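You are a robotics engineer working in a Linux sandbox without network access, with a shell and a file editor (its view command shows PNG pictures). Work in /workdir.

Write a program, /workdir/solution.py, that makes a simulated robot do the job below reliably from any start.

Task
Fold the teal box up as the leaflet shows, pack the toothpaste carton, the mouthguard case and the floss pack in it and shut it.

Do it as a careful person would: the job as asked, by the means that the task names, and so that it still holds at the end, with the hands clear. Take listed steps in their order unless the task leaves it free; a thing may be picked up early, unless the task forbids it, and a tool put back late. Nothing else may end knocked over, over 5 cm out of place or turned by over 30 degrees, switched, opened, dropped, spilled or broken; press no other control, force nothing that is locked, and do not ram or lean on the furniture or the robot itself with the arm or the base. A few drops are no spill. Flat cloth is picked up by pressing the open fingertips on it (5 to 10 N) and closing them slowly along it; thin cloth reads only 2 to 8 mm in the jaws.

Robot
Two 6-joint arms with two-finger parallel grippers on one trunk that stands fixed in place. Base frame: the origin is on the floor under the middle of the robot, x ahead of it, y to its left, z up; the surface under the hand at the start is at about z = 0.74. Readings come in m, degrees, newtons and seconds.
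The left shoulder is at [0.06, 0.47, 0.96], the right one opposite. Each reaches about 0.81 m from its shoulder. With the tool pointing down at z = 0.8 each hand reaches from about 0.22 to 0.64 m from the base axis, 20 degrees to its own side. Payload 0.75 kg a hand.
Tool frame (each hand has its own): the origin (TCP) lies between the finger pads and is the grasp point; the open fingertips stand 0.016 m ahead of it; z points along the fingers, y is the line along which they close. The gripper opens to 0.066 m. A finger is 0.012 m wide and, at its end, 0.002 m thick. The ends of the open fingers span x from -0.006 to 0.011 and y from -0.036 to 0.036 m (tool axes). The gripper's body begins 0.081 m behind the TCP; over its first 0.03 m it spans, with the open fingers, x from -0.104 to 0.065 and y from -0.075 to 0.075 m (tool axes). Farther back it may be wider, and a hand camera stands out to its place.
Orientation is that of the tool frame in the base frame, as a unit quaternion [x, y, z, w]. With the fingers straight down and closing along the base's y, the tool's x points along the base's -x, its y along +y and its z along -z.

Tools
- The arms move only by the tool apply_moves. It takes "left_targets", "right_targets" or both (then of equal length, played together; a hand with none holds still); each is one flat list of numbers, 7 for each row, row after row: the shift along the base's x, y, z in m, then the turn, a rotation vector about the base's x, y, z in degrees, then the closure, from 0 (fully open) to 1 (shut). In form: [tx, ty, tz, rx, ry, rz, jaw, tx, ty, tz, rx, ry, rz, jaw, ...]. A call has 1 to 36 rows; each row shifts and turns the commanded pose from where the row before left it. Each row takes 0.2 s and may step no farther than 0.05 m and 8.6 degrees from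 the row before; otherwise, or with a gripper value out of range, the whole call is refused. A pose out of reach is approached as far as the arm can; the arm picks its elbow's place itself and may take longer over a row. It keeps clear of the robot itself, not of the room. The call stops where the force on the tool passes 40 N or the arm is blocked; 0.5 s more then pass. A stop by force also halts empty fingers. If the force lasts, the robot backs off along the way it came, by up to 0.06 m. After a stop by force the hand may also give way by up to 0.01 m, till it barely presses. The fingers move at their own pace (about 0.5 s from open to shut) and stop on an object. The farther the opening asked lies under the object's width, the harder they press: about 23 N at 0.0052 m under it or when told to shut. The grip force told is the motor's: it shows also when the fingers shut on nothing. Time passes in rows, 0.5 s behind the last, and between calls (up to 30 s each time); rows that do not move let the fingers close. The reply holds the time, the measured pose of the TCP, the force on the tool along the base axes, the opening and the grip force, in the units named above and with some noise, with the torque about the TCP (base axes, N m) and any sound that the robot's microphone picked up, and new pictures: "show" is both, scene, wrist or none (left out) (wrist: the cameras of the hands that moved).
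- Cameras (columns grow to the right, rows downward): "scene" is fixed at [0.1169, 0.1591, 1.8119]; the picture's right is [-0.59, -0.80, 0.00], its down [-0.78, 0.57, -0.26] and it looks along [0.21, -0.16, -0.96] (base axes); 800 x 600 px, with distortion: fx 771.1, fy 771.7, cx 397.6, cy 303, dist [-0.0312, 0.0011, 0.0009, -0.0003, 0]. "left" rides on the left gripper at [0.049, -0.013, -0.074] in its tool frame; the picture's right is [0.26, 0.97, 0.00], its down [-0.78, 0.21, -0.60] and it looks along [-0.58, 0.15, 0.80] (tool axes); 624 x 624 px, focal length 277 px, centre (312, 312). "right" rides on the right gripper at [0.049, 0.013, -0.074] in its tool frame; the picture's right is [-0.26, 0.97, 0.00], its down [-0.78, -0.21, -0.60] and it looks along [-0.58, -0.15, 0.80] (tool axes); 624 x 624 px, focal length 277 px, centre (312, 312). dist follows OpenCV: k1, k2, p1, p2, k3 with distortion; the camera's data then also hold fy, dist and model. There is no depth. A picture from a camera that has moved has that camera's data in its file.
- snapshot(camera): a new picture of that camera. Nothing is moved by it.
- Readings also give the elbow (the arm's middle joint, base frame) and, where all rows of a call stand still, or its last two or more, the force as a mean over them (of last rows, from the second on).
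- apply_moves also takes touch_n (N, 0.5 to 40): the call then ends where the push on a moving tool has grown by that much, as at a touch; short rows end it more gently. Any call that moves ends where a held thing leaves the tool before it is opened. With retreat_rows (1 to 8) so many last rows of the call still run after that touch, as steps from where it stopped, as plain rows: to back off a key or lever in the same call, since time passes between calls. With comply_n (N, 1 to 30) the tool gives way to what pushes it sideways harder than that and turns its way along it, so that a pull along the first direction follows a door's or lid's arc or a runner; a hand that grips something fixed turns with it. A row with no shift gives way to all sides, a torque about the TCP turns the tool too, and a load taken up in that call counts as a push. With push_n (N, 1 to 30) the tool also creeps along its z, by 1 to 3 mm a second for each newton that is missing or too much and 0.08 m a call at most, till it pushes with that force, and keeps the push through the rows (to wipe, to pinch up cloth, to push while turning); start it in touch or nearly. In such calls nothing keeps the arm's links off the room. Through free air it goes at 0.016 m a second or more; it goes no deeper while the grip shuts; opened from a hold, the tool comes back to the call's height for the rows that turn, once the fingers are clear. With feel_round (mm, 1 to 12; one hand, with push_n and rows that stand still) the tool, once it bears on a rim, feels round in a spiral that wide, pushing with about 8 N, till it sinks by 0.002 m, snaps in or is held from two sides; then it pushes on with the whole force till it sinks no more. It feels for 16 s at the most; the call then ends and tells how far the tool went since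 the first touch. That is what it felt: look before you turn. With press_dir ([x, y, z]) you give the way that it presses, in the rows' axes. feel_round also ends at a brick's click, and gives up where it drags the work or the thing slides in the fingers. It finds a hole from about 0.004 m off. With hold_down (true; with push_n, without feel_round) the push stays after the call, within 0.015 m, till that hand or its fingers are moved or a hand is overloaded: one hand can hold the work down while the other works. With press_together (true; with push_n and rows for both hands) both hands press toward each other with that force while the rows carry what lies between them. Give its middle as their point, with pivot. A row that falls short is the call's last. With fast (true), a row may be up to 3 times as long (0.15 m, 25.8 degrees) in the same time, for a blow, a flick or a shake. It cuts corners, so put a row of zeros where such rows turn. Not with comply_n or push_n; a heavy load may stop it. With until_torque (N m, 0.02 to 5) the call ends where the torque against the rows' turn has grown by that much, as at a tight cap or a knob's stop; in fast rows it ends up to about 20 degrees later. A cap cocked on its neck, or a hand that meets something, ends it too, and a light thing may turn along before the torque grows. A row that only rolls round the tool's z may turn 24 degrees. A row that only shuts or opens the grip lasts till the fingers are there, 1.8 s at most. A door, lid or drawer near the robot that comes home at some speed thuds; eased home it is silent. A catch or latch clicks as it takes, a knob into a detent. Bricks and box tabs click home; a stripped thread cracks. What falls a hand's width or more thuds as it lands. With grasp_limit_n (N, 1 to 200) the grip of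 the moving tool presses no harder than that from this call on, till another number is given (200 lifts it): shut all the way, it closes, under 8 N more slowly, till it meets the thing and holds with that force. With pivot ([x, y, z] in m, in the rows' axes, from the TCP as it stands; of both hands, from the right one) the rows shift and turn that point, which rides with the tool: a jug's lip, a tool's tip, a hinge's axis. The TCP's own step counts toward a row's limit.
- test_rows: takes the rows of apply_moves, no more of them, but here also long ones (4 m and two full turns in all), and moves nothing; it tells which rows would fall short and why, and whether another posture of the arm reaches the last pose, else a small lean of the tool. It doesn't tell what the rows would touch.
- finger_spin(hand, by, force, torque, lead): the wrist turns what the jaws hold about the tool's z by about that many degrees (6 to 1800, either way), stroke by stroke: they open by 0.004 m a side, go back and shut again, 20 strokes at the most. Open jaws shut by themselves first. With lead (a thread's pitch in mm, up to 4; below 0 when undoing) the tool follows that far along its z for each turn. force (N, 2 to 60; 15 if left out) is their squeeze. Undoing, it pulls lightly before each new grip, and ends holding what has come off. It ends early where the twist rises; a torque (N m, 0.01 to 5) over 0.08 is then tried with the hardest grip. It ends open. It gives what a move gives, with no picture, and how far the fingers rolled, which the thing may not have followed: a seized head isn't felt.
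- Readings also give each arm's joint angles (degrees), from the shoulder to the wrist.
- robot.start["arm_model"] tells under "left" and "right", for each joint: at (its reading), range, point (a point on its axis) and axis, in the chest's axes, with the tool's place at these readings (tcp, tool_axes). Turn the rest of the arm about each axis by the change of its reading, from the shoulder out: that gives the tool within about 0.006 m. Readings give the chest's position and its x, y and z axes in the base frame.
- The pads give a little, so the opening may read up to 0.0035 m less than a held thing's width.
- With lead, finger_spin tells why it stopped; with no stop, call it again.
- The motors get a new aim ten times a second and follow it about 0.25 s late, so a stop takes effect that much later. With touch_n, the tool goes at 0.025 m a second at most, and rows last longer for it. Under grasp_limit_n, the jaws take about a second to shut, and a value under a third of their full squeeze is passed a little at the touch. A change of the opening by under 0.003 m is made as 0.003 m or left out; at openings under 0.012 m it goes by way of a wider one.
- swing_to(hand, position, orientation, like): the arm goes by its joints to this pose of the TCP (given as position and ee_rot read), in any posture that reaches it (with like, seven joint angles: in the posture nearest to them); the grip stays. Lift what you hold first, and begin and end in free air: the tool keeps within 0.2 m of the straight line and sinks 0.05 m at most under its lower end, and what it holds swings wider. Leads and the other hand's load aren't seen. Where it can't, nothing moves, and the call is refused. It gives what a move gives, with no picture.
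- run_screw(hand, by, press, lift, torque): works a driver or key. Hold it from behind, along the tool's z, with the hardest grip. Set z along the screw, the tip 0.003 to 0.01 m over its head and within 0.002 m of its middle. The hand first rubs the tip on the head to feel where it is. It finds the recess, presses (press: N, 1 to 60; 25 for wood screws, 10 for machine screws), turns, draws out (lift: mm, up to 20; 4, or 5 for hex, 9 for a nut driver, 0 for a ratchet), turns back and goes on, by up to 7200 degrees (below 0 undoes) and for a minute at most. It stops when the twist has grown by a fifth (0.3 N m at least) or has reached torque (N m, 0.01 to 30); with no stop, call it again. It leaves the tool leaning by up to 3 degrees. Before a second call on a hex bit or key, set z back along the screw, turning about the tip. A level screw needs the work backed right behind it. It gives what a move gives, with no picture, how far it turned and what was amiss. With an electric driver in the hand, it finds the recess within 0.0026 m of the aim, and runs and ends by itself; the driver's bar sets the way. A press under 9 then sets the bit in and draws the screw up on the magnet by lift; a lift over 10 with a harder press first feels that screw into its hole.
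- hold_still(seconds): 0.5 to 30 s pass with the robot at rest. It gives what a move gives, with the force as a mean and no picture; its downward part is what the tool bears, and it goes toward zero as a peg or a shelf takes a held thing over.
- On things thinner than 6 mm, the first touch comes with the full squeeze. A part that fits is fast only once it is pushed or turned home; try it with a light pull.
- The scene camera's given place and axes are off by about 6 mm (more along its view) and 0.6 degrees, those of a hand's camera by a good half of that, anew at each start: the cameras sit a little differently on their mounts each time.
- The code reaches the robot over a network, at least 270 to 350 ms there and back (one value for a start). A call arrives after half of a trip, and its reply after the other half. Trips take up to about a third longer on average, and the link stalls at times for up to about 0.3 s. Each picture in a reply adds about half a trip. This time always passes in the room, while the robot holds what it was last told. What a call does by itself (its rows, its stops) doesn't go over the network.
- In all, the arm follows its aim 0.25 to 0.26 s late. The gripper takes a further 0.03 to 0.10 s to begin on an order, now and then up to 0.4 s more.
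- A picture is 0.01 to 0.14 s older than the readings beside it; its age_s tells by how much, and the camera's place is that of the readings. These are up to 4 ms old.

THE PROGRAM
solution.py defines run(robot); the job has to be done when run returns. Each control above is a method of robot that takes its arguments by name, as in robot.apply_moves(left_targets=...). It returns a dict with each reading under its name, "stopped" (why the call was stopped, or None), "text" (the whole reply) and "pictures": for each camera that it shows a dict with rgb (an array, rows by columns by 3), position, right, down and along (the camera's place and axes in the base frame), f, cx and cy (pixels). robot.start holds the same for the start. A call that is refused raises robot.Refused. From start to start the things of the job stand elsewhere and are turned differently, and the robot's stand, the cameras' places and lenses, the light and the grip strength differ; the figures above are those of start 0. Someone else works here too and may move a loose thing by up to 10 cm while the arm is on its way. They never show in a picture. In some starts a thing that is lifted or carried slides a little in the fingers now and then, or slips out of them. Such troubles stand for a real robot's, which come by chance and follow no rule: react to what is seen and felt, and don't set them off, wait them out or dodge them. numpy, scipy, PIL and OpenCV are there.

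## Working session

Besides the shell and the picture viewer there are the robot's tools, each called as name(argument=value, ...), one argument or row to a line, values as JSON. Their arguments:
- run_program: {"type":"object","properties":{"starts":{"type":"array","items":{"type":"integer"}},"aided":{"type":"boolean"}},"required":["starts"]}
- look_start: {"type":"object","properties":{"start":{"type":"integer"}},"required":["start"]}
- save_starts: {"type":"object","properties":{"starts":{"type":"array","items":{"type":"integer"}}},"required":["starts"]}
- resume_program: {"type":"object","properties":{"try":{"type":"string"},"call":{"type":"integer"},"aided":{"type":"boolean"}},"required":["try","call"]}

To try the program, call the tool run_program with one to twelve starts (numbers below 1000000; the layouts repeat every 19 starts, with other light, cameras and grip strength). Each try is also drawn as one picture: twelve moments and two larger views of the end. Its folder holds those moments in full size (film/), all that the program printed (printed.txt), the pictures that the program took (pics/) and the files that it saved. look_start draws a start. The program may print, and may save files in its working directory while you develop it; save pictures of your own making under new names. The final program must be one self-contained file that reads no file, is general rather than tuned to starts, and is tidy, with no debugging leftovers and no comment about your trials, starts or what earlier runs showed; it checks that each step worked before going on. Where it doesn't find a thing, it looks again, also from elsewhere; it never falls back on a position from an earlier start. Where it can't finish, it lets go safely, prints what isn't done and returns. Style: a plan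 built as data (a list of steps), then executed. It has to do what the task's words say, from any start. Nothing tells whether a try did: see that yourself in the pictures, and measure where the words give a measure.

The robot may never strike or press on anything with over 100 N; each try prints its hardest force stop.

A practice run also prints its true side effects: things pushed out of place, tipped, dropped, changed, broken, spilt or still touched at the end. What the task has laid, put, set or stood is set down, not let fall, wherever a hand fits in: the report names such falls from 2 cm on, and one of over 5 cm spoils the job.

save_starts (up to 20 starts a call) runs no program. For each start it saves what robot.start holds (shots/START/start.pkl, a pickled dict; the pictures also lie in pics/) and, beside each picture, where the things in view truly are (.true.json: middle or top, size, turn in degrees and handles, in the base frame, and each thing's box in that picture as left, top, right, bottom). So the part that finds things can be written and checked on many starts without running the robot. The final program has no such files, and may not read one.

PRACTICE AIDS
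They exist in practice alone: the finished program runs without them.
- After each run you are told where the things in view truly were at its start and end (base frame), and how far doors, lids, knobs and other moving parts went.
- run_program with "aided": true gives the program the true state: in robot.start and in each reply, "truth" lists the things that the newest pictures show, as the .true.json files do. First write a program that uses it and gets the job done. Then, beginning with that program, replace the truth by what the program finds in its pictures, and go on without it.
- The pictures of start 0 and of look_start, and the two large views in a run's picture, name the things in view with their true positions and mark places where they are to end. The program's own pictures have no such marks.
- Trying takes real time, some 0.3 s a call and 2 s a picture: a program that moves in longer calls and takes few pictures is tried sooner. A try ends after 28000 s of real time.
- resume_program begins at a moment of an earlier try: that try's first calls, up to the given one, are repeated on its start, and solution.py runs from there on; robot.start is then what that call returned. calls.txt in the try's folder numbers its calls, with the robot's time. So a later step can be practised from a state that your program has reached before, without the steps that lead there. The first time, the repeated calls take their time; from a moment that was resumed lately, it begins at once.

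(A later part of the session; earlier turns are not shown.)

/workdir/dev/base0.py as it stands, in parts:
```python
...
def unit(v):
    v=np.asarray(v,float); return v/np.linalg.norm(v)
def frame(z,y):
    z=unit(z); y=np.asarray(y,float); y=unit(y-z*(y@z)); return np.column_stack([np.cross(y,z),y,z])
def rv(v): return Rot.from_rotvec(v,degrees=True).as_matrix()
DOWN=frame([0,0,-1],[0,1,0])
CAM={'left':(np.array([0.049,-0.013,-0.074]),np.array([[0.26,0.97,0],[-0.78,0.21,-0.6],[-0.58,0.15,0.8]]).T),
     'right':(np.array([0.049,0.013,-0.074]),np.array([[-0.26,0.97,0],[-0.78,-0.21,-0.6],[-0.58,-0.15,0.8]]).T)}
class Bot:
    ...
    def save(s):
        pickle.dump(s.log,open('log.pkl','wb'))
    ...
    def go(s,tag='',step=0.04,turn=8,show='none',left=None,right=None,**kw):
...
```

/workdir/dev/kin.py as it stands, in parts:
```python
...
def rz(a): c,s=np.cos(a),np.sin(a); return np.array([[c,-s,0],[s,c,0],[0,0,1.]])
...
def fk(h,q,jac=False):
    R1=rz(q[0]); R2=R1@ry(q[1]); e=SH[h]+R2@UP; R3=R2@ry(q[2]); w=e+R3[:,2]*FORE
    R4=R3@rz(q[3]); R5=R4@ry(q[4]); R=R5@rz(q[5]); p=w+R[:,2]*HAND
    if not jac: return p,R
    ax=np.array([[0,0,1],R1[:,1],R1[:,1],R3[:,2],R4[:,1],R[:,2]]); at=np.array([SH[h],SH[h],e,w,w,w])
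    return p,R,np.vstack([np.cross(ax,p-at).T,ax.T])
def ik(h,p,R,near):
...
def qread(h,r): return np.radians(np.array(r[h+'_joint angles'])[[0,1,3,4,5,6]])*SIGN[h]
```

```bash
cd /workdir/dev; cat base0.py kin.py > /tmp/l.py; cat >> /tmp/l.py <<'EOF'
L=pickle.load(open('../runs/003_start1/log.pkl','rb'))
h='left'
for tag,r,cmd in L:
        q=qread(h,r); q=ik(h,np.array(r[h+'_position']),Rot.from_quat(r[h+'_ee_rot']).as_matrix(),q); p,R,J=fk(h,q,True)
        qc=ik(h,*cmd[h],q)
        tau=J.T@np.r_[r[h+'_contact_force'],r[h+'_moment']]
        print(f'{tag:7s}',r['time_s'],((p-cmd[h][0])*1000).round(1),'qc',np.degrees(qc[:3]).round(1),'err',np.degrees(q-qc).round(2),'tau',tau.round(1))
EOF
python3 /tmp/l.py | tr -s ' '
```

```text
start 0.0 [0. 0. 0.] qc [-41.8 12.3 79.8] err [0. 0. 0. 0. 0. 0.] tau [ 0.2 -0.1 0. 0.1 0.1 -0. ]
go 1.7 [1.4 1.2 8.4] qc [-47.7 25.6 93.3] err [ 0.15 -1.12 0.06 0.22 0.42 0.16] tau [ 0.4 -2.5 -2.1 0.2 -0.2 0. ]
zero 3.2 [0.9 0.8 6.9] qc [-47.7 25.6 93.3] err [ 0.07 -0.99 0.17 0.22 0.18 0.08] tau [ 0.3 -2.5 -2. 0.2 -0.1 0.1]
zero 4.2 [0.7 0.9 6.6] qc [-47.7 25.6 93.3] err [ 0.1 -0.95 0.18 0.12 0.21 0.15] tau [ 0.4 -1.8 -1.6 0.2 -0.1 0.1]
zero 5.3 [0.7 1.2 6.3] qc [-47.7 25.6 93.3] err [ 0.12 -0.96 0.26 0.12 0.14 0.18] tau [ 0.2 -2.1 -1.4 0.1 0.1 0.1]
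hold 9.1 [0. 1.2 5.5] qc [-47.7 25.6 93.3] err [ 0.09 -0.93 0.37 0.02 0.07 0.2 ] tau [-0. -1.6 -0.6 0.1 0.4 0.1]
zero 10.2 [-0.1 1.3 5.3] qc [-47.7 25.6 93.3] err [ 0.06 -0.88 0.34 0.11 0.14 0.12] tau [ 0.1 -1.3 -0.5 0.1 0.4 0.1]
ax2-1 11.5 [0.4 0.5 6.8] qc [-47.7 25.9 93.5] err [ 0.03 -1.06 0.31 0.13 0.02 0.08] tau [ 0.2 -2.5 -2.1 0.2 -0.2 0.1]
ax2-1 12.5 [0.5 0.5 6.9] qc [-47.7 26.1 93.7] err [ 0.04 -1.06 0.3 0.13 0.04 0.09] tau [ 0.2 -2.9 -2.7 0.1 -0.4 0.1]
ax2-1 13.6 [0.1 0.8 6.4] qc [-47.7 26.4 93.8] err [-0.01 -1.05 0.39 0.22 0.02 -0. ] tau [ 0.2 -2.5 -2.6 0.2 -0.5 0. ]
ax2-1 14.7 [-0.1 0.4 6.9] qc [-47.7 26.7 94. ] err [-0.03 -1.13 0.41 0.13 -0.01 -0.1 ] tau [-0.2 -2.7 -2.5 0. -0.3 0.1]
ax2+1 15.9 [-0.5 0.5 3.5] qc [-47.7 26.4 93.8] err [-0.09 -0.81 0.62 0.23 -0.45 -0.21] tau [ 0.3 -0.8 0.2 0.2 0.2 0. ]
ax2+1 17.0 [-1.4 2. 0.3] qc [-47.7 26.1 93.7] err [-0.04 -0.6 0.97 0.21 -0.68 -0.03] tau [-0.2 -0.1 0.9 -0. 0.4 -0. ]
ax2+1 18.0 [-2.4 2.5 -2.4] qc [-47.7 25.9 93.5] err [-0.09 -0.34 1.11 0.19 -0.76 -0.06] tau [-0.7 0.2 0.5 -0.3 -0.1 0. ]
ax2+1 19.1 [-3.5 3.9 -5.5] qc [-47.7 25.6 93.3] err [-0.06 -0.07 1.32 0.16 -0.76 -0.14] tau [-0.2 1.8 2.5 -0.1 0.7 0. ]
ax2+1 20.4 [-4.3 4.9 -8.4] qc [-47.7 25.3 93.1] err [-0.04 0.27 1.39 0.13 -0.68 -0.1 ] tau [-0.3 2.9 3.1 -0.1 0.7 0. ]
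ax2+1 21.4 [-4.3 5. -9.7] qc [-47.7 25. 92.9] err [-0.06 0.51 1.27 0.21 -0.55 -0.16] tau [ 0. 3.1 3.4 -0. 0.8 -0. ]
ax2+1 22.5 [ -4. 4.6 -10.9] qc [-47.7 24.8 92.7] err [-0.06 0.78 1.07 0.2 -0.46 -0.16] tau [0.3 3.2 3. 0.1 0.5 0. ]
ax2+1 23.5 [ -4.9 5.2 -13. ] qc [-47.7 24.5 92.5] err [-0.05 0.92 1.28 0.09 -0.58 -0.1 ] tau [-0.2 3.6 2.7 -0.1 0.1 -0. ]
ax2-1 24.8 [-4.6 5.3 -9.6] qc [-47.7 24.8 92.7] err [-0.02 0.65 1.01 0.1 -0.03 -0.06] tau [ 0. 2.1 0.6 0.1 -0.2 0. ]
ax2-1 25.9 [-3. 3.7 -6.6] qc [-47.7 25. 92.9] err [-0.02 0.38 0.81 0.13 -0.2 -0.08] tau [-0.3 0.2 -1.8 -0.1 -1.1 0. ]
ax2-1 26.9 [-2.3 2.9 -3.7] qc [-47.7 25.3 93.1] err [ 0.01 0.06 0.71 0.06 -0.2 -0.02] tau [-0.2 -1.4 -4.4 -0.1 -2.2 -0. ]
ax2-1 28.0 [-1.6 2.1 -0.8] qc [-47.7 25.6 93.3] err [-0.04 -0.17 0.46 0.17 0.04 -0.12] tau [-0.1 -1. -2.9 -0. -1.3 -0. ]
ax0-1 29.2 [-0.2 3.4 -2.6] qc [-48. 25.3 93.9] err [0.25 0.13 0.35 0.06 0.09 0.22] tau [ 0.6 -1.2 -3.9 0.3 -1.9 0.1]
ax0-1 30.3 [-0.4 3.8 -5.1] qc [-48.3 24.9 94.4] err [ 0.24 0.44 0.38 0.14 -0. 0.17] tau [ 0.1 -0.9 -4.3 0.1 -2.3 0. ]
ax0-1 31.3 [-1.8 3.7 -7.6] qc [-48.6 24.6 95. ] err [ 0.1 0.73 0.46 0.11 -0.04 0.05] tau [ 0.2 -0.4 -4.7 0.1 -2.8 0. ]
ax0-1 32.4 [-1.5 4. -9.5] qc [-48.9 24.3 95.5] err [0.13 1.05 0.34 0.18 0. 0.15] tau [ 0.2 0.3 -4.7 0.2 -3. 0.1]
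ax0+1 33.7 [-4.6 4. -9.4] qc [-48.6 24.6 95. ] err [-0.18 0.71 0.89 0.18 -0.21 -0.15] tau [ 0.2 1.5 0.1 0.1 -0.4 -0. ]
ax0+1 34.7 [-6.2 3.9 -8.1] qc [-48.3 24.9 94.4] err [-0.34 0.32 1.25 0.19 -0.34 -0.44] tau [-0.2 2.6 3.4 -0.1 1.1 -0.1]
ax0+1 35.8 [-4.9 3.9 -5.9] qc [-48. 25.3 93.9] err [-0.23 -0.03 1.36 0.23 -0.58 -0.46] tau [-0.3 2.6 3.8 -0.1 1.3 0. ]
ax0+1 36.9 [-5.4 3.5 -3.8] qc [-47.7 25.6 93.3] err [-0.28 -0.39 1.49 0.16 -0.61 -0.47] tau [-0.3 1.9 3.7 -0.1 1.5 -0. ]
ax0+1 38.1 [-3.8 3.4 -0.9] qc [-47.4 25.9 92.7] err [-0.1 -0.71 1.4 0.09 -0.61 -0.14] tau [-0.5 2. 4.8 -0.2 2.3 -0.1]
ax0+1 39.2 [-3.4 2.9 2.1] qc [-47.2 26.3 92.1] err [-0.11 -1.07 1.36 0.1 -0.53 -0.16] tau [-0.2 1.4 5.3 -0.1 2.9 -0. ]
ax0+1 40.2 [-3.2 3.2 2.9] qc [-46.9 26.6 91.6] err [-0.06 -1.25 1.5 0.11 -0.65 -0.11] tau [-0.4 2. 5.6 -0.2 2.8 -0. ]
ax0+1 41.3 [-3.2 2.5 2.6] qc [-46.6 26.9 91. ] err [-0.12 -1.14 1.38 0.11 -0.64 -0.17] tau [-0.2 1. 4.9 -0.1 2.7 -0. ]
ax0-1 42.5 [-0.1 2.2 2.6] qc [-46.9 26.6 91.6] err [ 0.14 -0.75 0.71 0.11 -0.37 0.09] tau [ 0.2 -0.4 0.8 0.1 0.8 0.1]
ax0-1 43.6 [0.1 1.8 1.4] qc [-47.2 26.3 92.1] err [ 0.09 -0.43 0.42 0.19 -0.15 0.11] tau [ 0. -1.8 -3.1 0.1 -1.1 0. ]
ax0-1 44.7 [-0.3 2.7 -1.5] qc [-47.4 25.9 92.7] err [ 0.14 -0.03 0.39 0.17 -0.02 0.17] tau [ 0.4 -1.6 -3.8 0.2 -1.7 0.1]
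ax0-1 45.7 [-0.6 3.3 -3.7] qc [-47.7 25.6 93.3] err [0.17 0.25 0.39 0.15 0.02 0.21] tau [ 0.7 -1.3 -4.1 0.3 -2. 0. ]
ax1-1 47.0 [-2.2 4.9 -3.9] qc [-48. 26. 92.7] err [ 0.15 -0.11 1.04 0.15 -0.27 0.08] tau [ 0.2 0.5 -0.1 0.1 -0.2 0. ]
ax1-1 48.0 [-2.8 6. -2.9] qc [-48.2 26.3 92. ] err [ 0.18 -0.5 1.49 0.16 -0.49 0.11] tau [0.4 2.1 4.3 0.2 1.9 0. ]
ax1-1 49.1 [-2.3 5.2 0. ] qc [-48.5 26.7 91.4] err [ 0.15 -0.9 1.53 0.18 -0.62 0.06] tau [0.3 2. 5. 0.1 2.4 0. ]
ax1-1 50.2 [-2.2 4.9 2.2] qc [-48.7 27.1 90.7] err [ 0.12 -1.24 1.64 0.21 -0.71 0.02] tau [0.3 1.6 5.1 0.1 2.7 0. ]
ax1+1 51.4 [-2.1 1.7 2.3] qc [-48.5 26.7 91.4] err [-0.14 -0.83 0.93 0.21 -0.4 -0.24] tau [ 0. -0.6 -0.5 0. -0.1 0. ]
ax1+1 52.5 [-2.1 -0.1 1.6] qc [-48.2 26.3 92. ] err [-0.25 -0.5 0.51 0.11 -0.24 -0.3 ] tau [-0.6 -1.4 -3. -0.2 -1.3 -0. ]
ax1+1 53.5 [-2.4 1.2 -1.7] qc [-48. 26. 92.7] err [-0.19 -0.07 0.48 0.16 -0.09 -0.38] tau [-0.2 -1.1 -3.5 -0.1 -1.8 -0.1]
ax1+1 54.6 [-3.9 1.9 -4.9] qc [-47.7 25.6 93.3] err [-0.26 0.26 0.63 0.14 -0.08 -0.44] tau [-0.3 -0.9 -4.5 -0.1 -2.5 -0. ]
ax1+1 55.8 [-3.4 1.8 -6.7] qc [-47.5 25.2 93.9] err [-0.22 0.59 0.47 0.13 -0.08 -0.29] tau [-0.5 -0.6 -4.3 -0.2 -2.5 -0. ]
ax1+1 56.9 [-4.5 2.1 -9.3] qc [-47.2 24.9 94.5] err [-0.29 0.97 0.42 0.11 0.08 -0.35] tau [ 0. -0.2 -5.1 -0. -3.2 -0. ]
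ax1+1 58.0 [-3.8 2. -9.1] qc [-46.9 24.5 95.1] err [-0.23 1.04 0.26 0.12 0.16 -0.3 ] tau [-0.2 -0. -5.1 -0.1 -3.2 0. ]
ax1+1 59.0 [-4. 2.4 -8.8] qc [-46.7 24.1 95.7] err [-0.22 0.95 0.36 0.13 0.15 -0.29] tau [-0.4 -0.4 -5.4 -0.2 -3.3 -0. ]
ax1-1 60.3 [-4. 5.5 -8.7] qc [-46.9 24.5 95.1] err [ 0.06 0.57 0.98 0.13 -0.08 -0.01] tau [ 0.2 1.2 -0.1 0.1 -0.4 0. ]
ax1-1 61.4 [-4.4 6.5 -7.6] qc [-47.2 24.9 94.5] err [ 0.1 0.11 1.5 0.14 -0.47 0.14] tau [0.5 2.5 3.3 0.2 1.1 0. ]
ax1-1 62.4 [-3.8 6.1 -5. ] qc [-47.5 25.2 93.9] err [ 0.15 -0.27 1.56 0.06 -0.56 0.23] tau [0.2 2.3 3.9 0.2 1.4 0. ]
ax1-1 63.5 [-2.9 5.1 -1.8] qc [-47.7 25.6 93.3] err [ 0.14 -0.63 1.47 0.08 -0.59 0.21] tau [0.4 1.7 4.2 0.2 1.9 0.1]
down 64.9 [0.4 0.5 8.1] qc [-47.7 34.2 96.3] err [-0.01 -1.31 0.53 0.25 0.15 -0.17] tau [ 0.5 -2.4 -2.3 0.2 -0.5 0.1]
press 66.2 [0.2 0.3 6.5] qc [-47.7 34.7 96.3] err [-0.01 -1.17 0.65 0.15 -0.21 0.01] tau [ 0.2 -2.8 -2.6 0.1 -0.5 0. ]
press 67.2 [-0.2 0.9 6.3] qc [-47.7 35.2 96.4] err [ 0.01 -1.25 0.87 0.15 -0.34 0.02] tau [ 0.3 -2.9 -2.8 0.2 -0.6 0. ]
press 68.5 [-0.6 0.8 6.3] qc [-47.7 35.7 96.4] err [-0.04 -1.28 0.94 0.16 -0.38 -0.03] tau [-0.2 -2.8 -2.7 0. -0.5 0.1]
press 69.5 [-0.9 1.3 6.1] qc [-47.7 36.2 96.4] err [-0.02 -1.26 0.96 0.15 -0.26 -0.01] tau [-0. -2.2 -1.6 -0. -0. -0. ]
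press 70.8 [-0.7 1. 6.8] qc [-47.7 36.7 96.4] err [-0.03 -1.38 1.03 0.16 -0.37 -0.03] tau [ 0.1 -2.2 -2.2 0.1 -0.5 0. ]
press 71.9 [-0.8 1.6 6.1] qc [-47.7 37.2 96.4] err [ 0.01 -1.29 1.03 0.15 -0.3 0.03] tau [ 0. -2.2 -1.7 0. -0.1 0. ]
press 73.1 [-0.9 1.5 6.9] qc [-47.7 37.7 96.4] err [-0.01 -1.47 1.2 0.16 -0.45 -0.01] tau [ 0.3 -4.1 -2.5 0.1 0. -0. ]
press 74.2 [-0.8 1.5 10.8] qc [-47.7 38.2 96.4] err [ 0. -1.98 1.21 0.16 0.05 0. ] tau [ 0.3 -5.8 -2.2 0.2 1. -0. ]
press 75.4 [-0.6 1.4 14.8] qc [-47.7 38.8 96.3] err [ 0.01 -2.48 1.18 0.16 0.57 -0.1 ] tau [-0.2 -7.6 -2.1 0.1 1.8 -0.1]
press 76.5 [-0.4 1.3 18.8] qc [-47.7 39.3 96.3] err [-0.02 -3.02 1.24 0.28 0.97 -0.33] tau [-0.2 -9.3 -1.1 0.2 3.2 -0.1]
release 77.7 [-0.3 1.2 14.8] qc [-47.7 38.8 96.3] err [ 0.02 -2.51 1.24 0.18 0.38 -0.33] tau [-0.3 -7.2 0. 0.1 2.8 -0.1]
release 78.8 [-0.3 1.1 10.9] qc [-47.7 38.2 96.4] err [-0.03 -2.01 1.26 0.3 -0.21 -0.46] tau [ 0.1 -6.7 -2.5 0.2 0.8 -0.1]
release 80.1 [-0.3 1.1 6.9] qc [-47.7 37.7 96.4] err [ 0.01 -1.45 1.16 0.18 -0.6 -0.34] tau [ 0.4 -4.1 -2. 0.3 0. -0. ]
release 81.1 [-0.5 1.2 3. ] qc [-47.7 37.2 96.4] err [-0.03 -0.93 1.12 0.28 -0.99 -0.35] tau [ 0.2 -2.8 -3.5 0.1 -1.5 0. ]
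release 82.4 [-1.8 2.3 -0.8] qc [-47.7 36.7 96.4] err [-0.02 -0.48 1.2 0.14 -1.11 -0.23] tau [ 0.1 -1. -2.5 0.1 -1.6 0. ]
release 83.4 [-3.1 3.7 -4.5] qc [-47.7 36.2 96.4] err [-0.04 -0. 1.18 0.21 -1.01 -0.31] tau [ 0.4 0. -2.4 0.2 -1.9 0. ]
release 84.7 [-4.5 5.5 -8.1] qc [-47.7 35.7 96.4] err [-0.01 0.45 1.2 0.17 -0.84 -0.24] tau [ 0.7 1.2 -1.5 0.2 -1.6 -0. ]
release 85.8 [ -5.6 6.6 -12.2] qc [-47.7 35.2 96.4] err [-0.01 0.99 1.19 0.13 -0.87 -0.21] tau [-0.2 2. -1.5 -0.1 -1.9 -0. ]
release 87.0 [ -6.2 7.2 -12.6] qc [-47.7 34.7 96.3] err [-0.04 1.03 1.21 0.22 -0.69 -0.31] tau [ 0.1 2.6 -0.1 -0. -1.2 -0. ]
release 88.1 [ -6.3 7.3 -13.1] qc [-47.7 34.2 96.3] err [-0.04 1.05 1.29 0.22 -0.79 -0.31] tau [-0.1 2.3 -0.2 0. -1.2 0. ]
```

```bash
cd /workdir/dev; cat > p3.py <<'EOF'
def run(robot):
    b=Bot(robot)
    rng=np.random.default_rng(int(robot.start['left_position'][0]*1e4))
    T={t['name']:t for t in robot.start['truth']}
    c=np.array(T['teal box']['centre'])
    try:
        b.go('go',left=[([0.3,0.42,1.05],DOWN,None)],right=[([0.3,-0.42,1.05],DOWN,None)],show='both')
        for h,s in(('left',1),('right',-1)):
            n=0
            while n<26:
                tgt=c+[rng.uniform(-0.05,0.1),rng.uniform(-0.15,0.15),0]
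                a=np.array([rng.uniform(-0.6,0.4),-s*rng.uniform(-0.3,1.0),-1])
                z=unit(a); yaw=np.radians(rng.uniform(-110,110))
                R=frame(z,[-np.sin(yaw),np.cos(yaw),0])
                along=R@CAM[h][1][:,2]
                if along[2]>-0.6: continue
                pc=tgt-along*rng.uniform(0.17,0.26); p=pc-R@CAM[h][0]
                if not(0.81<p[2]<0.95 and 0.25<p[0]<0.48): continue
                q=ik(h,p,R,qread(h,b.last))
                if np.linalg.norm(fk(h,q)[0]-p)>1e-4 or q[2]<0.5 or abs(q[3])>1.5 or abs(q[5])>2.8 or not 0.3<q[4]<2.1: continue
                w=Rot.from_matrix(R@b.cmd[h][1].T).magnitude()
                if w>2.0: continue
                n+=1
                b.go('view',show='wrist',**{h:[(p,R,None)]})
            b.go('park',**{h:[(b.cmd[h][0]+[0,0,0.06],b.cmd[h][1],None),([0.3,s*0.42,1.05],DOWN,None)]})
    finally:
        b.save()
EOF
cat base0.py kin.py p3.py > ../solution.py
cat > model.py <<'EOF'
def mirror(poly): return [(-x,y) for x,y in poly[::-1]]
def flip(poly): return [(x,-y) for x,y in poly[::-1]]
def both(half): return half+mirror(half)
_EAR=[(88.6,73.2),(137.8,73.2),(137.8,112.0),(128.0,131.8),(89.6,131.8)]
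_SIDE=[(86.5,-73.2),(139.5,-73.2),(139.5,73.2),(86.5,73.2)]
_WING=[(82.1,134.2),(90,136.6),(100,142),(109.5,152.5),(119,167),(128.2,185),(128.2,249.3),(82.1,266.5)]
# name: parent, point on the crease, crease axis, outline (mm, flat blank)
PANELS={
 'floor':(None,None,None,both([(86.5,-76.5),(86.5,76.5)])),
 'near':('floor',(-86.5,0),(0,1),mirror(_SIDE)),
 'far':('floor',(86.5,0),(0,-1),_SIDE),
 'near front ear':('near',(0,-73.2),(-1,0),flip(mirror(_EAR))),
 'far front ear':('far',(0,-73.2),(-1,0),flip(_EAR)),
 'near back ear':('near',(0,73.2),(1,0),mirror(_EAR)),
 'far back ear':('far',(0,73.2),(1,0),_EAR),
 'front':('floor',(0,-76.5),(-1,0),both([(86.5,-129.6),(86.5,-76.5)])),
 'top':('front',(0,-129.6),(-1,0),both([(83.5,-136.4),(83.5,-129.6)])),
 'inner':('top',(0,-136.4),(-1,0),both([(81,-186.3),(83.5,-136.4)])),
 'back':('floor',(0,76.5),(1,0),both([(86.5,76.5),(86.5,129.6)])),
 'lid':('back',(0,129.6),(1,0),both([(82.1,129.6),(82.1,273.2)])),
 'near wing':('lid',(-82.1,0),(0,1),mirror(_WING)),
 'far wing':('lid',(82.1,0),(0,-1),_WING),
 'flap':('lid',(0,273.2),(1,0),both([(77,273.2),(65,320)]))}
NAMES=list(PANELS)
TRUE={'left side':'near','right side':'far','left front ear':'near front ear','right front ear':'far front ear','left back ear':'near back ear','right back ear':'far back ear','front wall':'front','wall top':'top','inner wall':'inner','back wall':'back','lid':'lid','left lid wing':'near wing','right lid wing':'far wing','lid flap':'flap'}
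TABLE=0.74; HALF=0.0015
def hom(R,p):
    T=np.eye(4); T[:3,:3]=R; T[:3,3]=p; return T
def app(T,X): return np.asarray(X)@T[:3,:3].T+T[:3,3]
def flat(xy,z=0.0):
    xy=np.atleast_2d(np.asarray(xy,float))/1000
    return np.column_stack([xy,np.full(len(xy),z)])
def frames(pose,ang):
    """pose: x, y, yaw; ang: name -> degrees"""
    T={'floor':hom(rz(pose[2]),[pose[0],pose[1],TABLE+HALF])}
    for n in NAMES[1:]:
        par,at,ax,_=PANELS[n]; R=rv(np.array([*ax,0.])*ang.get(n,0)); a=flat(at)[0]
        T[n]=T[par]@hom(R,a-R@a)
    return T
def truth_state(r):
    T={t['name']:t for t in r['truth']}
    ang={TRUE[n[9:]]:t['now'] for n,t in T.items() if n[9:] in TRUE}
    b=T.get('teal box')
    return (np.array([*b['centre'][:2],np.radians(b['yaw'])]) if b else None),ang
def cam_of(pic): return hom(np.linalg.qr(np.eye(3))[0]@Rot.from_matrix(np.column_stack([pic['right'],pic['down'],pic['along']])).as_matrix(),pic['position'])
def project(pic,C,X):
    Y=(X-C[:3,3])@C[:3,:3]; z=np.maximum(Y[:,2],1e-3); x,y=Y[:,0]/z,Y[:,1]/z
    if 'dist' in pic:
        k1,k2,p1,p2,k3=pic['dist']; r=np.minimum(x*x+y*y,2); g=1+r*(k1+r*(k2+r*k3))
        x,y=x*g+2*p1*x*y+p2*(r+2*x*x),y*g+p1*(r+2*y*y)+2*p2*x*y
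    return np.column_stack([pic['f']*x+pic['cx']-0.5,pic.get('fy',pic['f'])*y+pic['cy']-0.5]),Y[:,2]
def draw(pic,C,T,im=None,col=(0,0,255),s=1):
    if im is None: im=cv2.resize(pic['rgb'][...,::-1].copy(),None,fx=s,fy=s,interpolation=cv2.INTER_CUBIC)
    for n in NAMES:
        side=np.sign((C[:3,3]-T[n][:3,3])@T[n][:3,2])
        u,z=project(pic,C,app(T[n],flat(PANELS[n][3],side*HALF)))
        for i in range(len(u)):
            if z[i]>0.01 and z[i-1]>0.01: cv2.line(im,*[tuple(np.int32(((v+0.5)*s-0.5)*16)) for v in(u[i],u[i-1])],col,1,cv2.LINE_AA,4)
    return im
EOF
```

```text
(no output)
```

run_program(
  starts=[17,21],
  aided=true,
)

```text
start 17: the program ran to its end; ended at 144 s after 55 calls; force stops 0; side effects: none; picture: runs/004_start17/film.png
truly, at the start (base frame, m): teal box middle [0.3, 0.05, 0.741], turned 7.0 degrees; toothpaste carton middle [0.227, -0.228, 0.753], turned 95.0 degrees; teal box inside top [0.3, 0.051, 0.743], turned 7.0 degrees; mouthguard case middle [0.385, -0.273, 0.752], turned -102.0 degrees; floss pack middle [0.417, -0.183, 0.75], turned -33.0 degrees; teal box right side middle [0.412, 0.064, 0.741], turned to -0.0 degrees (shut 90.0, open 0.0); teal box front wall middle [0.313, -0.053, 0.741], turned to -0.0 degrees (shut 90.0, open 0.0); teal box right front ear middle [0.425, -0.038, 0.741], turned to -0.0 degrees (shut 90.0, open 0.0); teal box back wall middle [0.287, 0.152, 0.741], turned to -0.0 degrees (shut 90.0, open 0.0); teal box right back ear middle [0.399, 0.166, 0.741], turned to 0.0 degrees (shut 90.0, open 0.0); teal box wall top middle [0.317, -0.082, 0.741], turned to -0.0 degrees (shut 90.0, open 0.0); teal box left side middle [0.188, 0.035, 0.741], turned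 to -0.0 degrees (shut 90.0, open 0.0); teal box inner wall middle [0.321, -0.112, 0.741], turned to -0.0 degrees (shut 90.0, open 0.0); teal box left front ear middle [0.201, -0.066, 0.741], turned to -0.0 degrees (shut 90.0, open 0.0); teal box left back ear middle [0.175, 0.137, 0.741], turned to 0.0 degrees (shut 90.0, open 0.0); teal box lid middle [0.275, 0.249, 0.741], turned to 0.0 degrees (shut 90.0, open 0.0)
truly, at the end (base frame, m): teal box middle [0.3, 0.05, 0.741], turned 7.0 degrees; toothpaste carton middle [0.227, -0.228, 0.753], turned 95.0 degrees; teal box inside top [0.3, 0.051, 0.743], turned 7.0 degrees; mouthguard case middle [0.385, -0.273, 0.752], turned -102.0 degrees; floss pack middle [0.417, -0.183, 0.75], turned -33.0 degrees; teal box lid flap middle [0.263, 0.342, 0.741], turned to 0.0 degrees (shut 90.0, open 0.0); teal box lid middle [0.275, 0.249, 0.741], turned to 0.0 degrees (shut 90.0, open 0.0); teal box right lid wing middle [0.376, 0.265, 0.741], turned to 0.0 degrees (shut 90.0, open 0.0); teal box left lid wing middle [0.173, 0.24, 0.741], turned to 0.0 degrees (shut 90.0, open 0.0); new sieve middle [0.25, -0.7, 0.766], turned -90.0 degrees; teal box back wall middle [0.287, 0.152, 0.741], turned to -0.0 degrees (shut 90.0, open 0.0); teal box right back ear middle [0.399, 0.166, 0.741], turned to 0.0 degrees (shut 90.0, open 0.0); teal box inner wall middle [0.321, -0.112, 0.741], turned to -0.0 degrees (shut 90.0, open 0.0); teal box left back ear middle [0.175, 0.137, 0.741], turned to 0.0 degrees (shut 90.0, open 0.0)
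truly, parts that move: teal box right side turns from 90 (shut) to 0 (open) degrees: -0 at the start, -0 to -0 on the way, -0 at the end; teal box front wall turns from 90 (shut) to 0 (open) degrees: -0 at the start, -0 to -0 on the way, -0 at the end; teal box right front ear turns from 90 (shut) to 0 (open) degrees: -0 at the start, -0 to -0 on the way, -0 at the end; teal box back wall turns from 90 (shut) to 0 (open) degrees: -0 at the start, -0 to -0 on the way, -0 at the end; teal box right back ear turns from 90 (shut) to 0 (open) degrees: 0 at the start, 0 to 0 on the way, 0 at the end; teal box wall top turns from 90 (shut) to 0 (open) degrees: -0 at the start, -0 to -0 on the way, -0 at the end; teal box left side turns from 90 (shut) to 0 (open) degrees: -0 at the start, -0 to -0 on the way, -0 at the end; teal box inner wall turns from 90 (shut) to 0 (open) degrees: -0 at the start, -0 to -0 on the way, -0 at the end
[ 0.3007 -0.0886  0.8735] err=[ 1.73   -1.5468 -8.5051] rot=[-2.4  1.4  0.1] F=[11.0, 9.6, -4.9] w=0.066 q=[43.5, 20.6, 0.0, 107.4, 47.0, 49.3, 98.7]
view           right t=109.2 p=[0.3919 0.0122 0.8237] err=[-2.8269 -4.0904  0.0995] rot=[-1.6  0.4 -0. ] F=[-12.5, -14.8, 1.4] w=0.066 q=[47.7, 49.6, 0.0, 60.9, 26.6, 62.2, 133.0]
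view           right t=112.3 p=[ 0.3598 -0.011   0.8213] err=[ 0.4319 -3.3122  0.0389] rot=[-0.8 -0.5 -0.7] F=[-9.0, -10.6, 2.1] w=0.066 q=[52.2, 58.6, 0.0, 41.5, 12.9, 90.5, 65.8]
view           right t=115.3 p=[0.3388 0.0866 0.7985] err=[ -2.4699 -10.7314 -29.1264] rot=[-4.1  1.3  0.8] F=[19.9, 25.8, -6.5] w=0.066 q=[52.8, 65.3, 0.0, 38.4, 37.2, 72.3, 134.9]
view           right t=118.1 p=[0.2857 0.03   0.8396] err=[  0.3586  -6.4702 -19.0345] rot=[-3.2  0.8 -1. ] F=[7.9, 14.3, -5.9] w=0.066 q=[61.5, 30.7, 0.0, 96.9, 31.4, 23.0, 73.5]
view           right t=120.1 p=[0.2883 0.0243 0.8498] err=[-2.0317 -4.9234  0.8462] rot=[-0.4 -0.5 -1.1] F=[-9.7, -11.6, 1.9] w=0.066 q=[54.4, 36.4, 0.0, 84.2, 41.5, 50.6, 29.8]
view           right t=123.4 p=[ 0.29   -0.0694  0.816 ] err=[  0.3497  -7.4537 -13.8419] rot=[-1.1  1.5 -0.3] F=[7.2, 15.0, -4.6] w=0.066 q=[67.8, 31.9, 0.0, 94.3, -22.6, 54.0, 5.6]
view           right t=126.0 p=[ 0.2726 -0.1226  0.8213] err=[ 0.9502 -1.4353  3.9458] rot=[ 0.9 -0.7 -0.4] F=[-0.9, -0.3, 4.1] w=0.066 q=[44.6, 29.6, 0.0, 101.9, 33.6, 62.7, -39.8]
view           right t=128.9 p=[ 0.2935 -0.0305  0.8683] err=[ 0.5074 -4.3417  0.1384] rot=[-0.5 -1.  -0.5] F=[-11.9, -15.3, 1.1] w=0.066 q=[51.5, 43.5, 0.0, 65.3, 27.3, 86.2, 50.3]
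view           right t=132.1 p=[ 0.386  -0.0194  0.854 ] err=[ -3.4199  -3.7351 -18.4206] rot=[-3.1  1.5  1. ] F=[14.2, 12.2, -2.8] w=0.066 q=[39.1, 46.2, 0.0, 70.0, 50.5, 69.4, 113.9]
view           right t=135.7 p=[ 0.2701 -0.0446  0.8221] err=[ -0.1082  -6.1805 -11.8564] rot=[-2.   0.9 -1. ] F=[9.2, 8.8, -8.0] w=0.066 q=[49.8, 27.9, 0.0, 112.1, 72.2, 37.0, -9.4]
view           right t=137.6 p=[ 0.2824 -0.0072  0.8573] err=[-0.0966 -4.5423  0.2905] rot=[-0.4 -0.8 -0.4] F=[-6.9, -14.0, 0.3] w=0.066 q=[62.1, 32.6, 0.0, 82.3, 7.0, 56.8, 79.1]
view           right t=140.4 p=[ 0.372  -0.0625  0.8765] err=[ -3.6081  -3.5026 -16.6077] rot=[-3.1  1.1  0.2] F=[10.3, 11.1, -4.1] w=0.066 q=[46.6, 22.4, 0.0, 102.3, 32.3, 30.0, 105.6]
park           right t=144.1 p=[ 0.3024 -0.4191  1.0501] err=[2.4 0.9 0.1] rot=[ 0.5  0.1 -0.5] F=[11.6, 2.7, 3.8] w=0.066 q=[11.5, -21.0, 0.0, 113.2, 0.4, 87.8, 11.9]

start 21: the program ran to its end; ended at 151 s after 55 calls; force stops 0; side effects: none; picture: runs/004_start21/film.png
truly, at the start (base frame, m): teal box middle [0.325, 0.129, 0.741], turned 12.0 degrees; toothpaste carton middle [0.444, -0.095, 0.753], turned -7.0 degrees; teal box inside top [0.325, 0.131, 0.743], turned 12.0 degrees; mouthguard case middle [0.409, -0.198, 0.752], turned 62.0 degrees; floss pack middle [0.527, -0.234, 0.75], turned -80.0 degrees; teal box front wall middle [0.348, 0.029, 0.741], turned to -0.0 degrees (shut 90.0, open 0.0); teal box right side middle [0.436, 0.154, 0.741], turned to -0.0 degrees (shut 90.0, open 0.0); teal box wall top middle [0.354, -0.001, 0.741], turned to -0.0 degrees (shut 90.0, open 0.0); teal box left side middle [0.215, 0.105, 0.741], turned to -0.0 degrees (shut 90.0, open 0.0); teal box back wall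 middle [0.303, 0.23, 0.741], turned to -0.0 degrees (shut 90.0, open 0.0); teal box right front ear middle [0.458, 0.054, 0.741], turned to -0.0 degrees (shut 90.0, open 0.0); teal box inner wall middle [0.36, -0.029, 0.741], turned to -0.0 degrees (shut 90.0, open 0.0); teal box left front ear middle [0.237, 0.005, 0.741], turned to -0.0 degrees (shut 90.0, open 0.0); teal box right back ear middle [0.413, 0.254, 0.741], turned to 0.0 degrees (shut 90.0, open 0.0); teal box left back ear middle [0.193, 0.205, 0.741], turned to 0.0 degrees (shut 90.0, open 0.0); teal box lid middle [0.282, 0.326, 0.741], turned to 0.0 degrees (shut 90.0, open 0.0)
truly, at the end (base frame, m): teal box middle [0.323, 0.134, 0.742], turned 12.0 degrees; toothpaste carton middle [0.418, -0.082, 0.753], turned -18.0 degrees; teal box inside top [0.323, 0.136, 0.743], turned 12.0 degrees; mouthguard case middle [0.409, -0.198, 0.752], turned 62.0 degrees; teal box lid flap middle [0.261, 0.422, 0.741], turned to 0.0 degrees (shut 90.0, open 0.0); teal box lid middle [0.281, 0.331, 0.741], turned to 0.0 degrees (shut 90.0, open 0.0); teal box right lid wing middle [0.38, 0.356, 0.741], turned to 0.0 degrees (shut 90.0, open 0.0); teal box left lid wing middle [0.18, 0.313, 0.741], turned to 0.0 degrees (shut 90.0, open 0.0); teal box back wall middle [0.301, 0.235, 0.741], turned to -0.0 degrees (shut 90.0, open 0.0); teal box right back ear middle [0.412, 0.258, 0.742], turned to 0.0 degrees (shut 90.0, open 0.0); new sieve middle [0.3, -0.65, 0.766], turned -90.0 degrees; teal box left back ear middle [0.191, 0.211, 0.742], turned to 0.0 degrees (shut 90.0, open 0.0); teal box right side middle [0.434, 0.158, 0.742], turned to 0.0 degrees (shut 90.0, open 0.0); teal box left side middle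 [0.212, 0.111, 0.741], turned to 0.0 degrees (shut 90.0, open 0.0)
truly, parts that move: teal box front wall turns from 90 (shut) to 0 (open) degrees: -0 at the start, -0 to -0 on the way, 0 at the end; teal box right side turns from 90 (shut) to 0 (open) degrees: -0 at the start, -0 to -0 on the way, 0 at the end; teal box wall top turns from 90 (shut) to 0 (open) degrees: -0 at the start, -0 to -0 on the way, -0 at the end; teal box left side turns from 90 (shut) to 0 (open) degrees: -0 at the start, -0 to -0 on the way, 0 at the end; teal box back wall turns from 90 (shut) to 0 (open) degrees: -0 at the start, -0 to -0 on the way, -0 at the end; teal box right front ear turns from 90 (shut) to 0 (open) degrees: -0 at the start, -0 to -0 on the way, 0 at the end; teal box inner wall turns from 90 (shut) to 0 (open) degrees: -0 at the start, -0 to -0 on the way, -0 at the end; teal box left front ear turns from 90 (shut) to 0 (open) degrees: -0 at the start, -0 to -0 on the way, 0 at the end
5.1 p=[0.3228 0.0251 0.8198] err=[ 0.0209 -1.9426 -1.286 ] rot=[-0.3 -0.4 -0.3] F=[-13.6, -26.6, -0.2] w=0.0661 q=[60.9, 60.8, 0.0, 36.2, 3.2, 91.1, 63.2]
view           right t=118.0 p=[0.2864 0.0841 0.7889] err=[ -1.1463  -8.0306 -23.7558] rot=[-2.1  1.7 -0.2] F=[10.7, 30.6, -5.4] w=0.0661 q=[72.1, 59.7, 0.0, 45.2, -13.8, 70.4, 10.1]
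view           right t=119.8 p=[ 0.2803 -0.0299  0.846 ] err=[ -0.7461  -0.5944 -13.7759] rot=[-0.9  0.7  0.7] F=[6.6, 17.3, -4.0] w=0.0661 q=[68.8, 38.7, 0.0, 74.3, -14.0, 73.4, 29.9]
view           right t=122.2 p=[0.2972 0.033  0.883 ] err=[-1.7846 -3.4725 -0.0997] rot=[-0.6  0.1 -0.2] F=[-8.1, -11.1, 2.4] w=0.0661 q=[52.6, 41.7, 0.0, 67.8, 38.6, 69.6, 17.3]
view           right t=125.5 p=[0.269  0.048  0.8345] err=[ -0.1633  -5.6097 -15.5612] rot=[-2.6  0.4 -0.1] F=[1.4, 1.8, -3.7] w=0.0661 q=[65.2, 35.3, 0.0, 85.7, 13.8, 36.4, 119.6]
view           right t=127.3 p=[0.3277 0.0217 0.831 ] err=[-3.4996 -1.8054 -0.1528] rot=[-1.7  0.1 -0. ] F=[-9.3, -16.7, 0.3] w=0.0661 q=[61.9, 39.9, 0.0, 75.3, -1.7, 50.2, 156.0]
view           right t=131.1 p=[0.2991 0.061  0.8573] err=[-0.1931 -2.8125 -0.3305] rot=[-0.  -0.1 -0.7] F=[-13.1, -21.4, -0.7] w=0.0661 q=[58.5, 48.0, 0.0, 56.5, 23.1, 69.5, 32.2]
view           right t=132.9 p=[ 0.2652 -0.0114  0.831 ] err=[ 0.1961  0.9998 -2.454 ] rot=[ 0.2 -0.4 -0. ] F=[5.2, 8.2, -0.6] w=0.0661 q=[56.1, 48.3, 0.0, 63.1, 25.5, 84.5, 41.1]
view           right t=135.6 p=[0.3312 0.1362 0.8469] err=[-1.4035 -3.5376 -3.6308] rot=[-1.1 -0.1 -0.5] F=[-11.0, -24.3, -0.1] w=0.0661 q=[65.6, 54.9, 0.0, 46.4, 1.3, 51.9, 107.4]
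view           right t=138.4 p=[ 0.3202 -0.0148  0.8763] err=[ -3.0534   0.1529 -13.899 ] rot=[-3.1  0.6  0.4] F=[10.0, 12.0, -4.4] w=0.0661 q=[53.4, 23.3, 0.0, 103.3, 45.1, 26.3, 121.4]
view           right t=141.3 p=[0.3188 0.0409 0.8508] err=[-1.4229 -5.1376 -1.1399] rot=[-1.1  0.3 -1. ] F=[-6.6, -12.5, 3.9] w=0.0661 q=[60.6, 31.9, 0.0, 93.4, 22.7, 19.5, 78.5]
view           right t=144.6 p=[ 0.259  -0.0872  0.8397] err=[ 0.0624 -2.6204 -7.3911] rot=[-0.6  0.9 -0.7] F=[6.5, 9.7, -6.2] w=0.0661 q=[58.3, 22.3, 0.0, 104.4, 12.5, 47.9, 2.4]
view           right t=146.9 p=[ 0.33   -0.0387  0.8541] err=[-4.1055 -2.4124  0.869 ] rot=[ 0.2  1.2 -0.3] F=[-11.4, -16.1, -0.2] w=0.0661 q=[57.2, 38.6, 0.0, 71.6, 1.9, 71.7, -35.5]
park           right t=150.7 p=[ 0.3039 -0.4172  1.0516] err=[3.9 2.8 1.6] rot=[0.7 0.3 0.8] F=[8.7, 1.9, 1.5] w=0.0661 q=[11.7, -20.6, 0.0, 112.5, 0.7, 88.3, 10.8]
```

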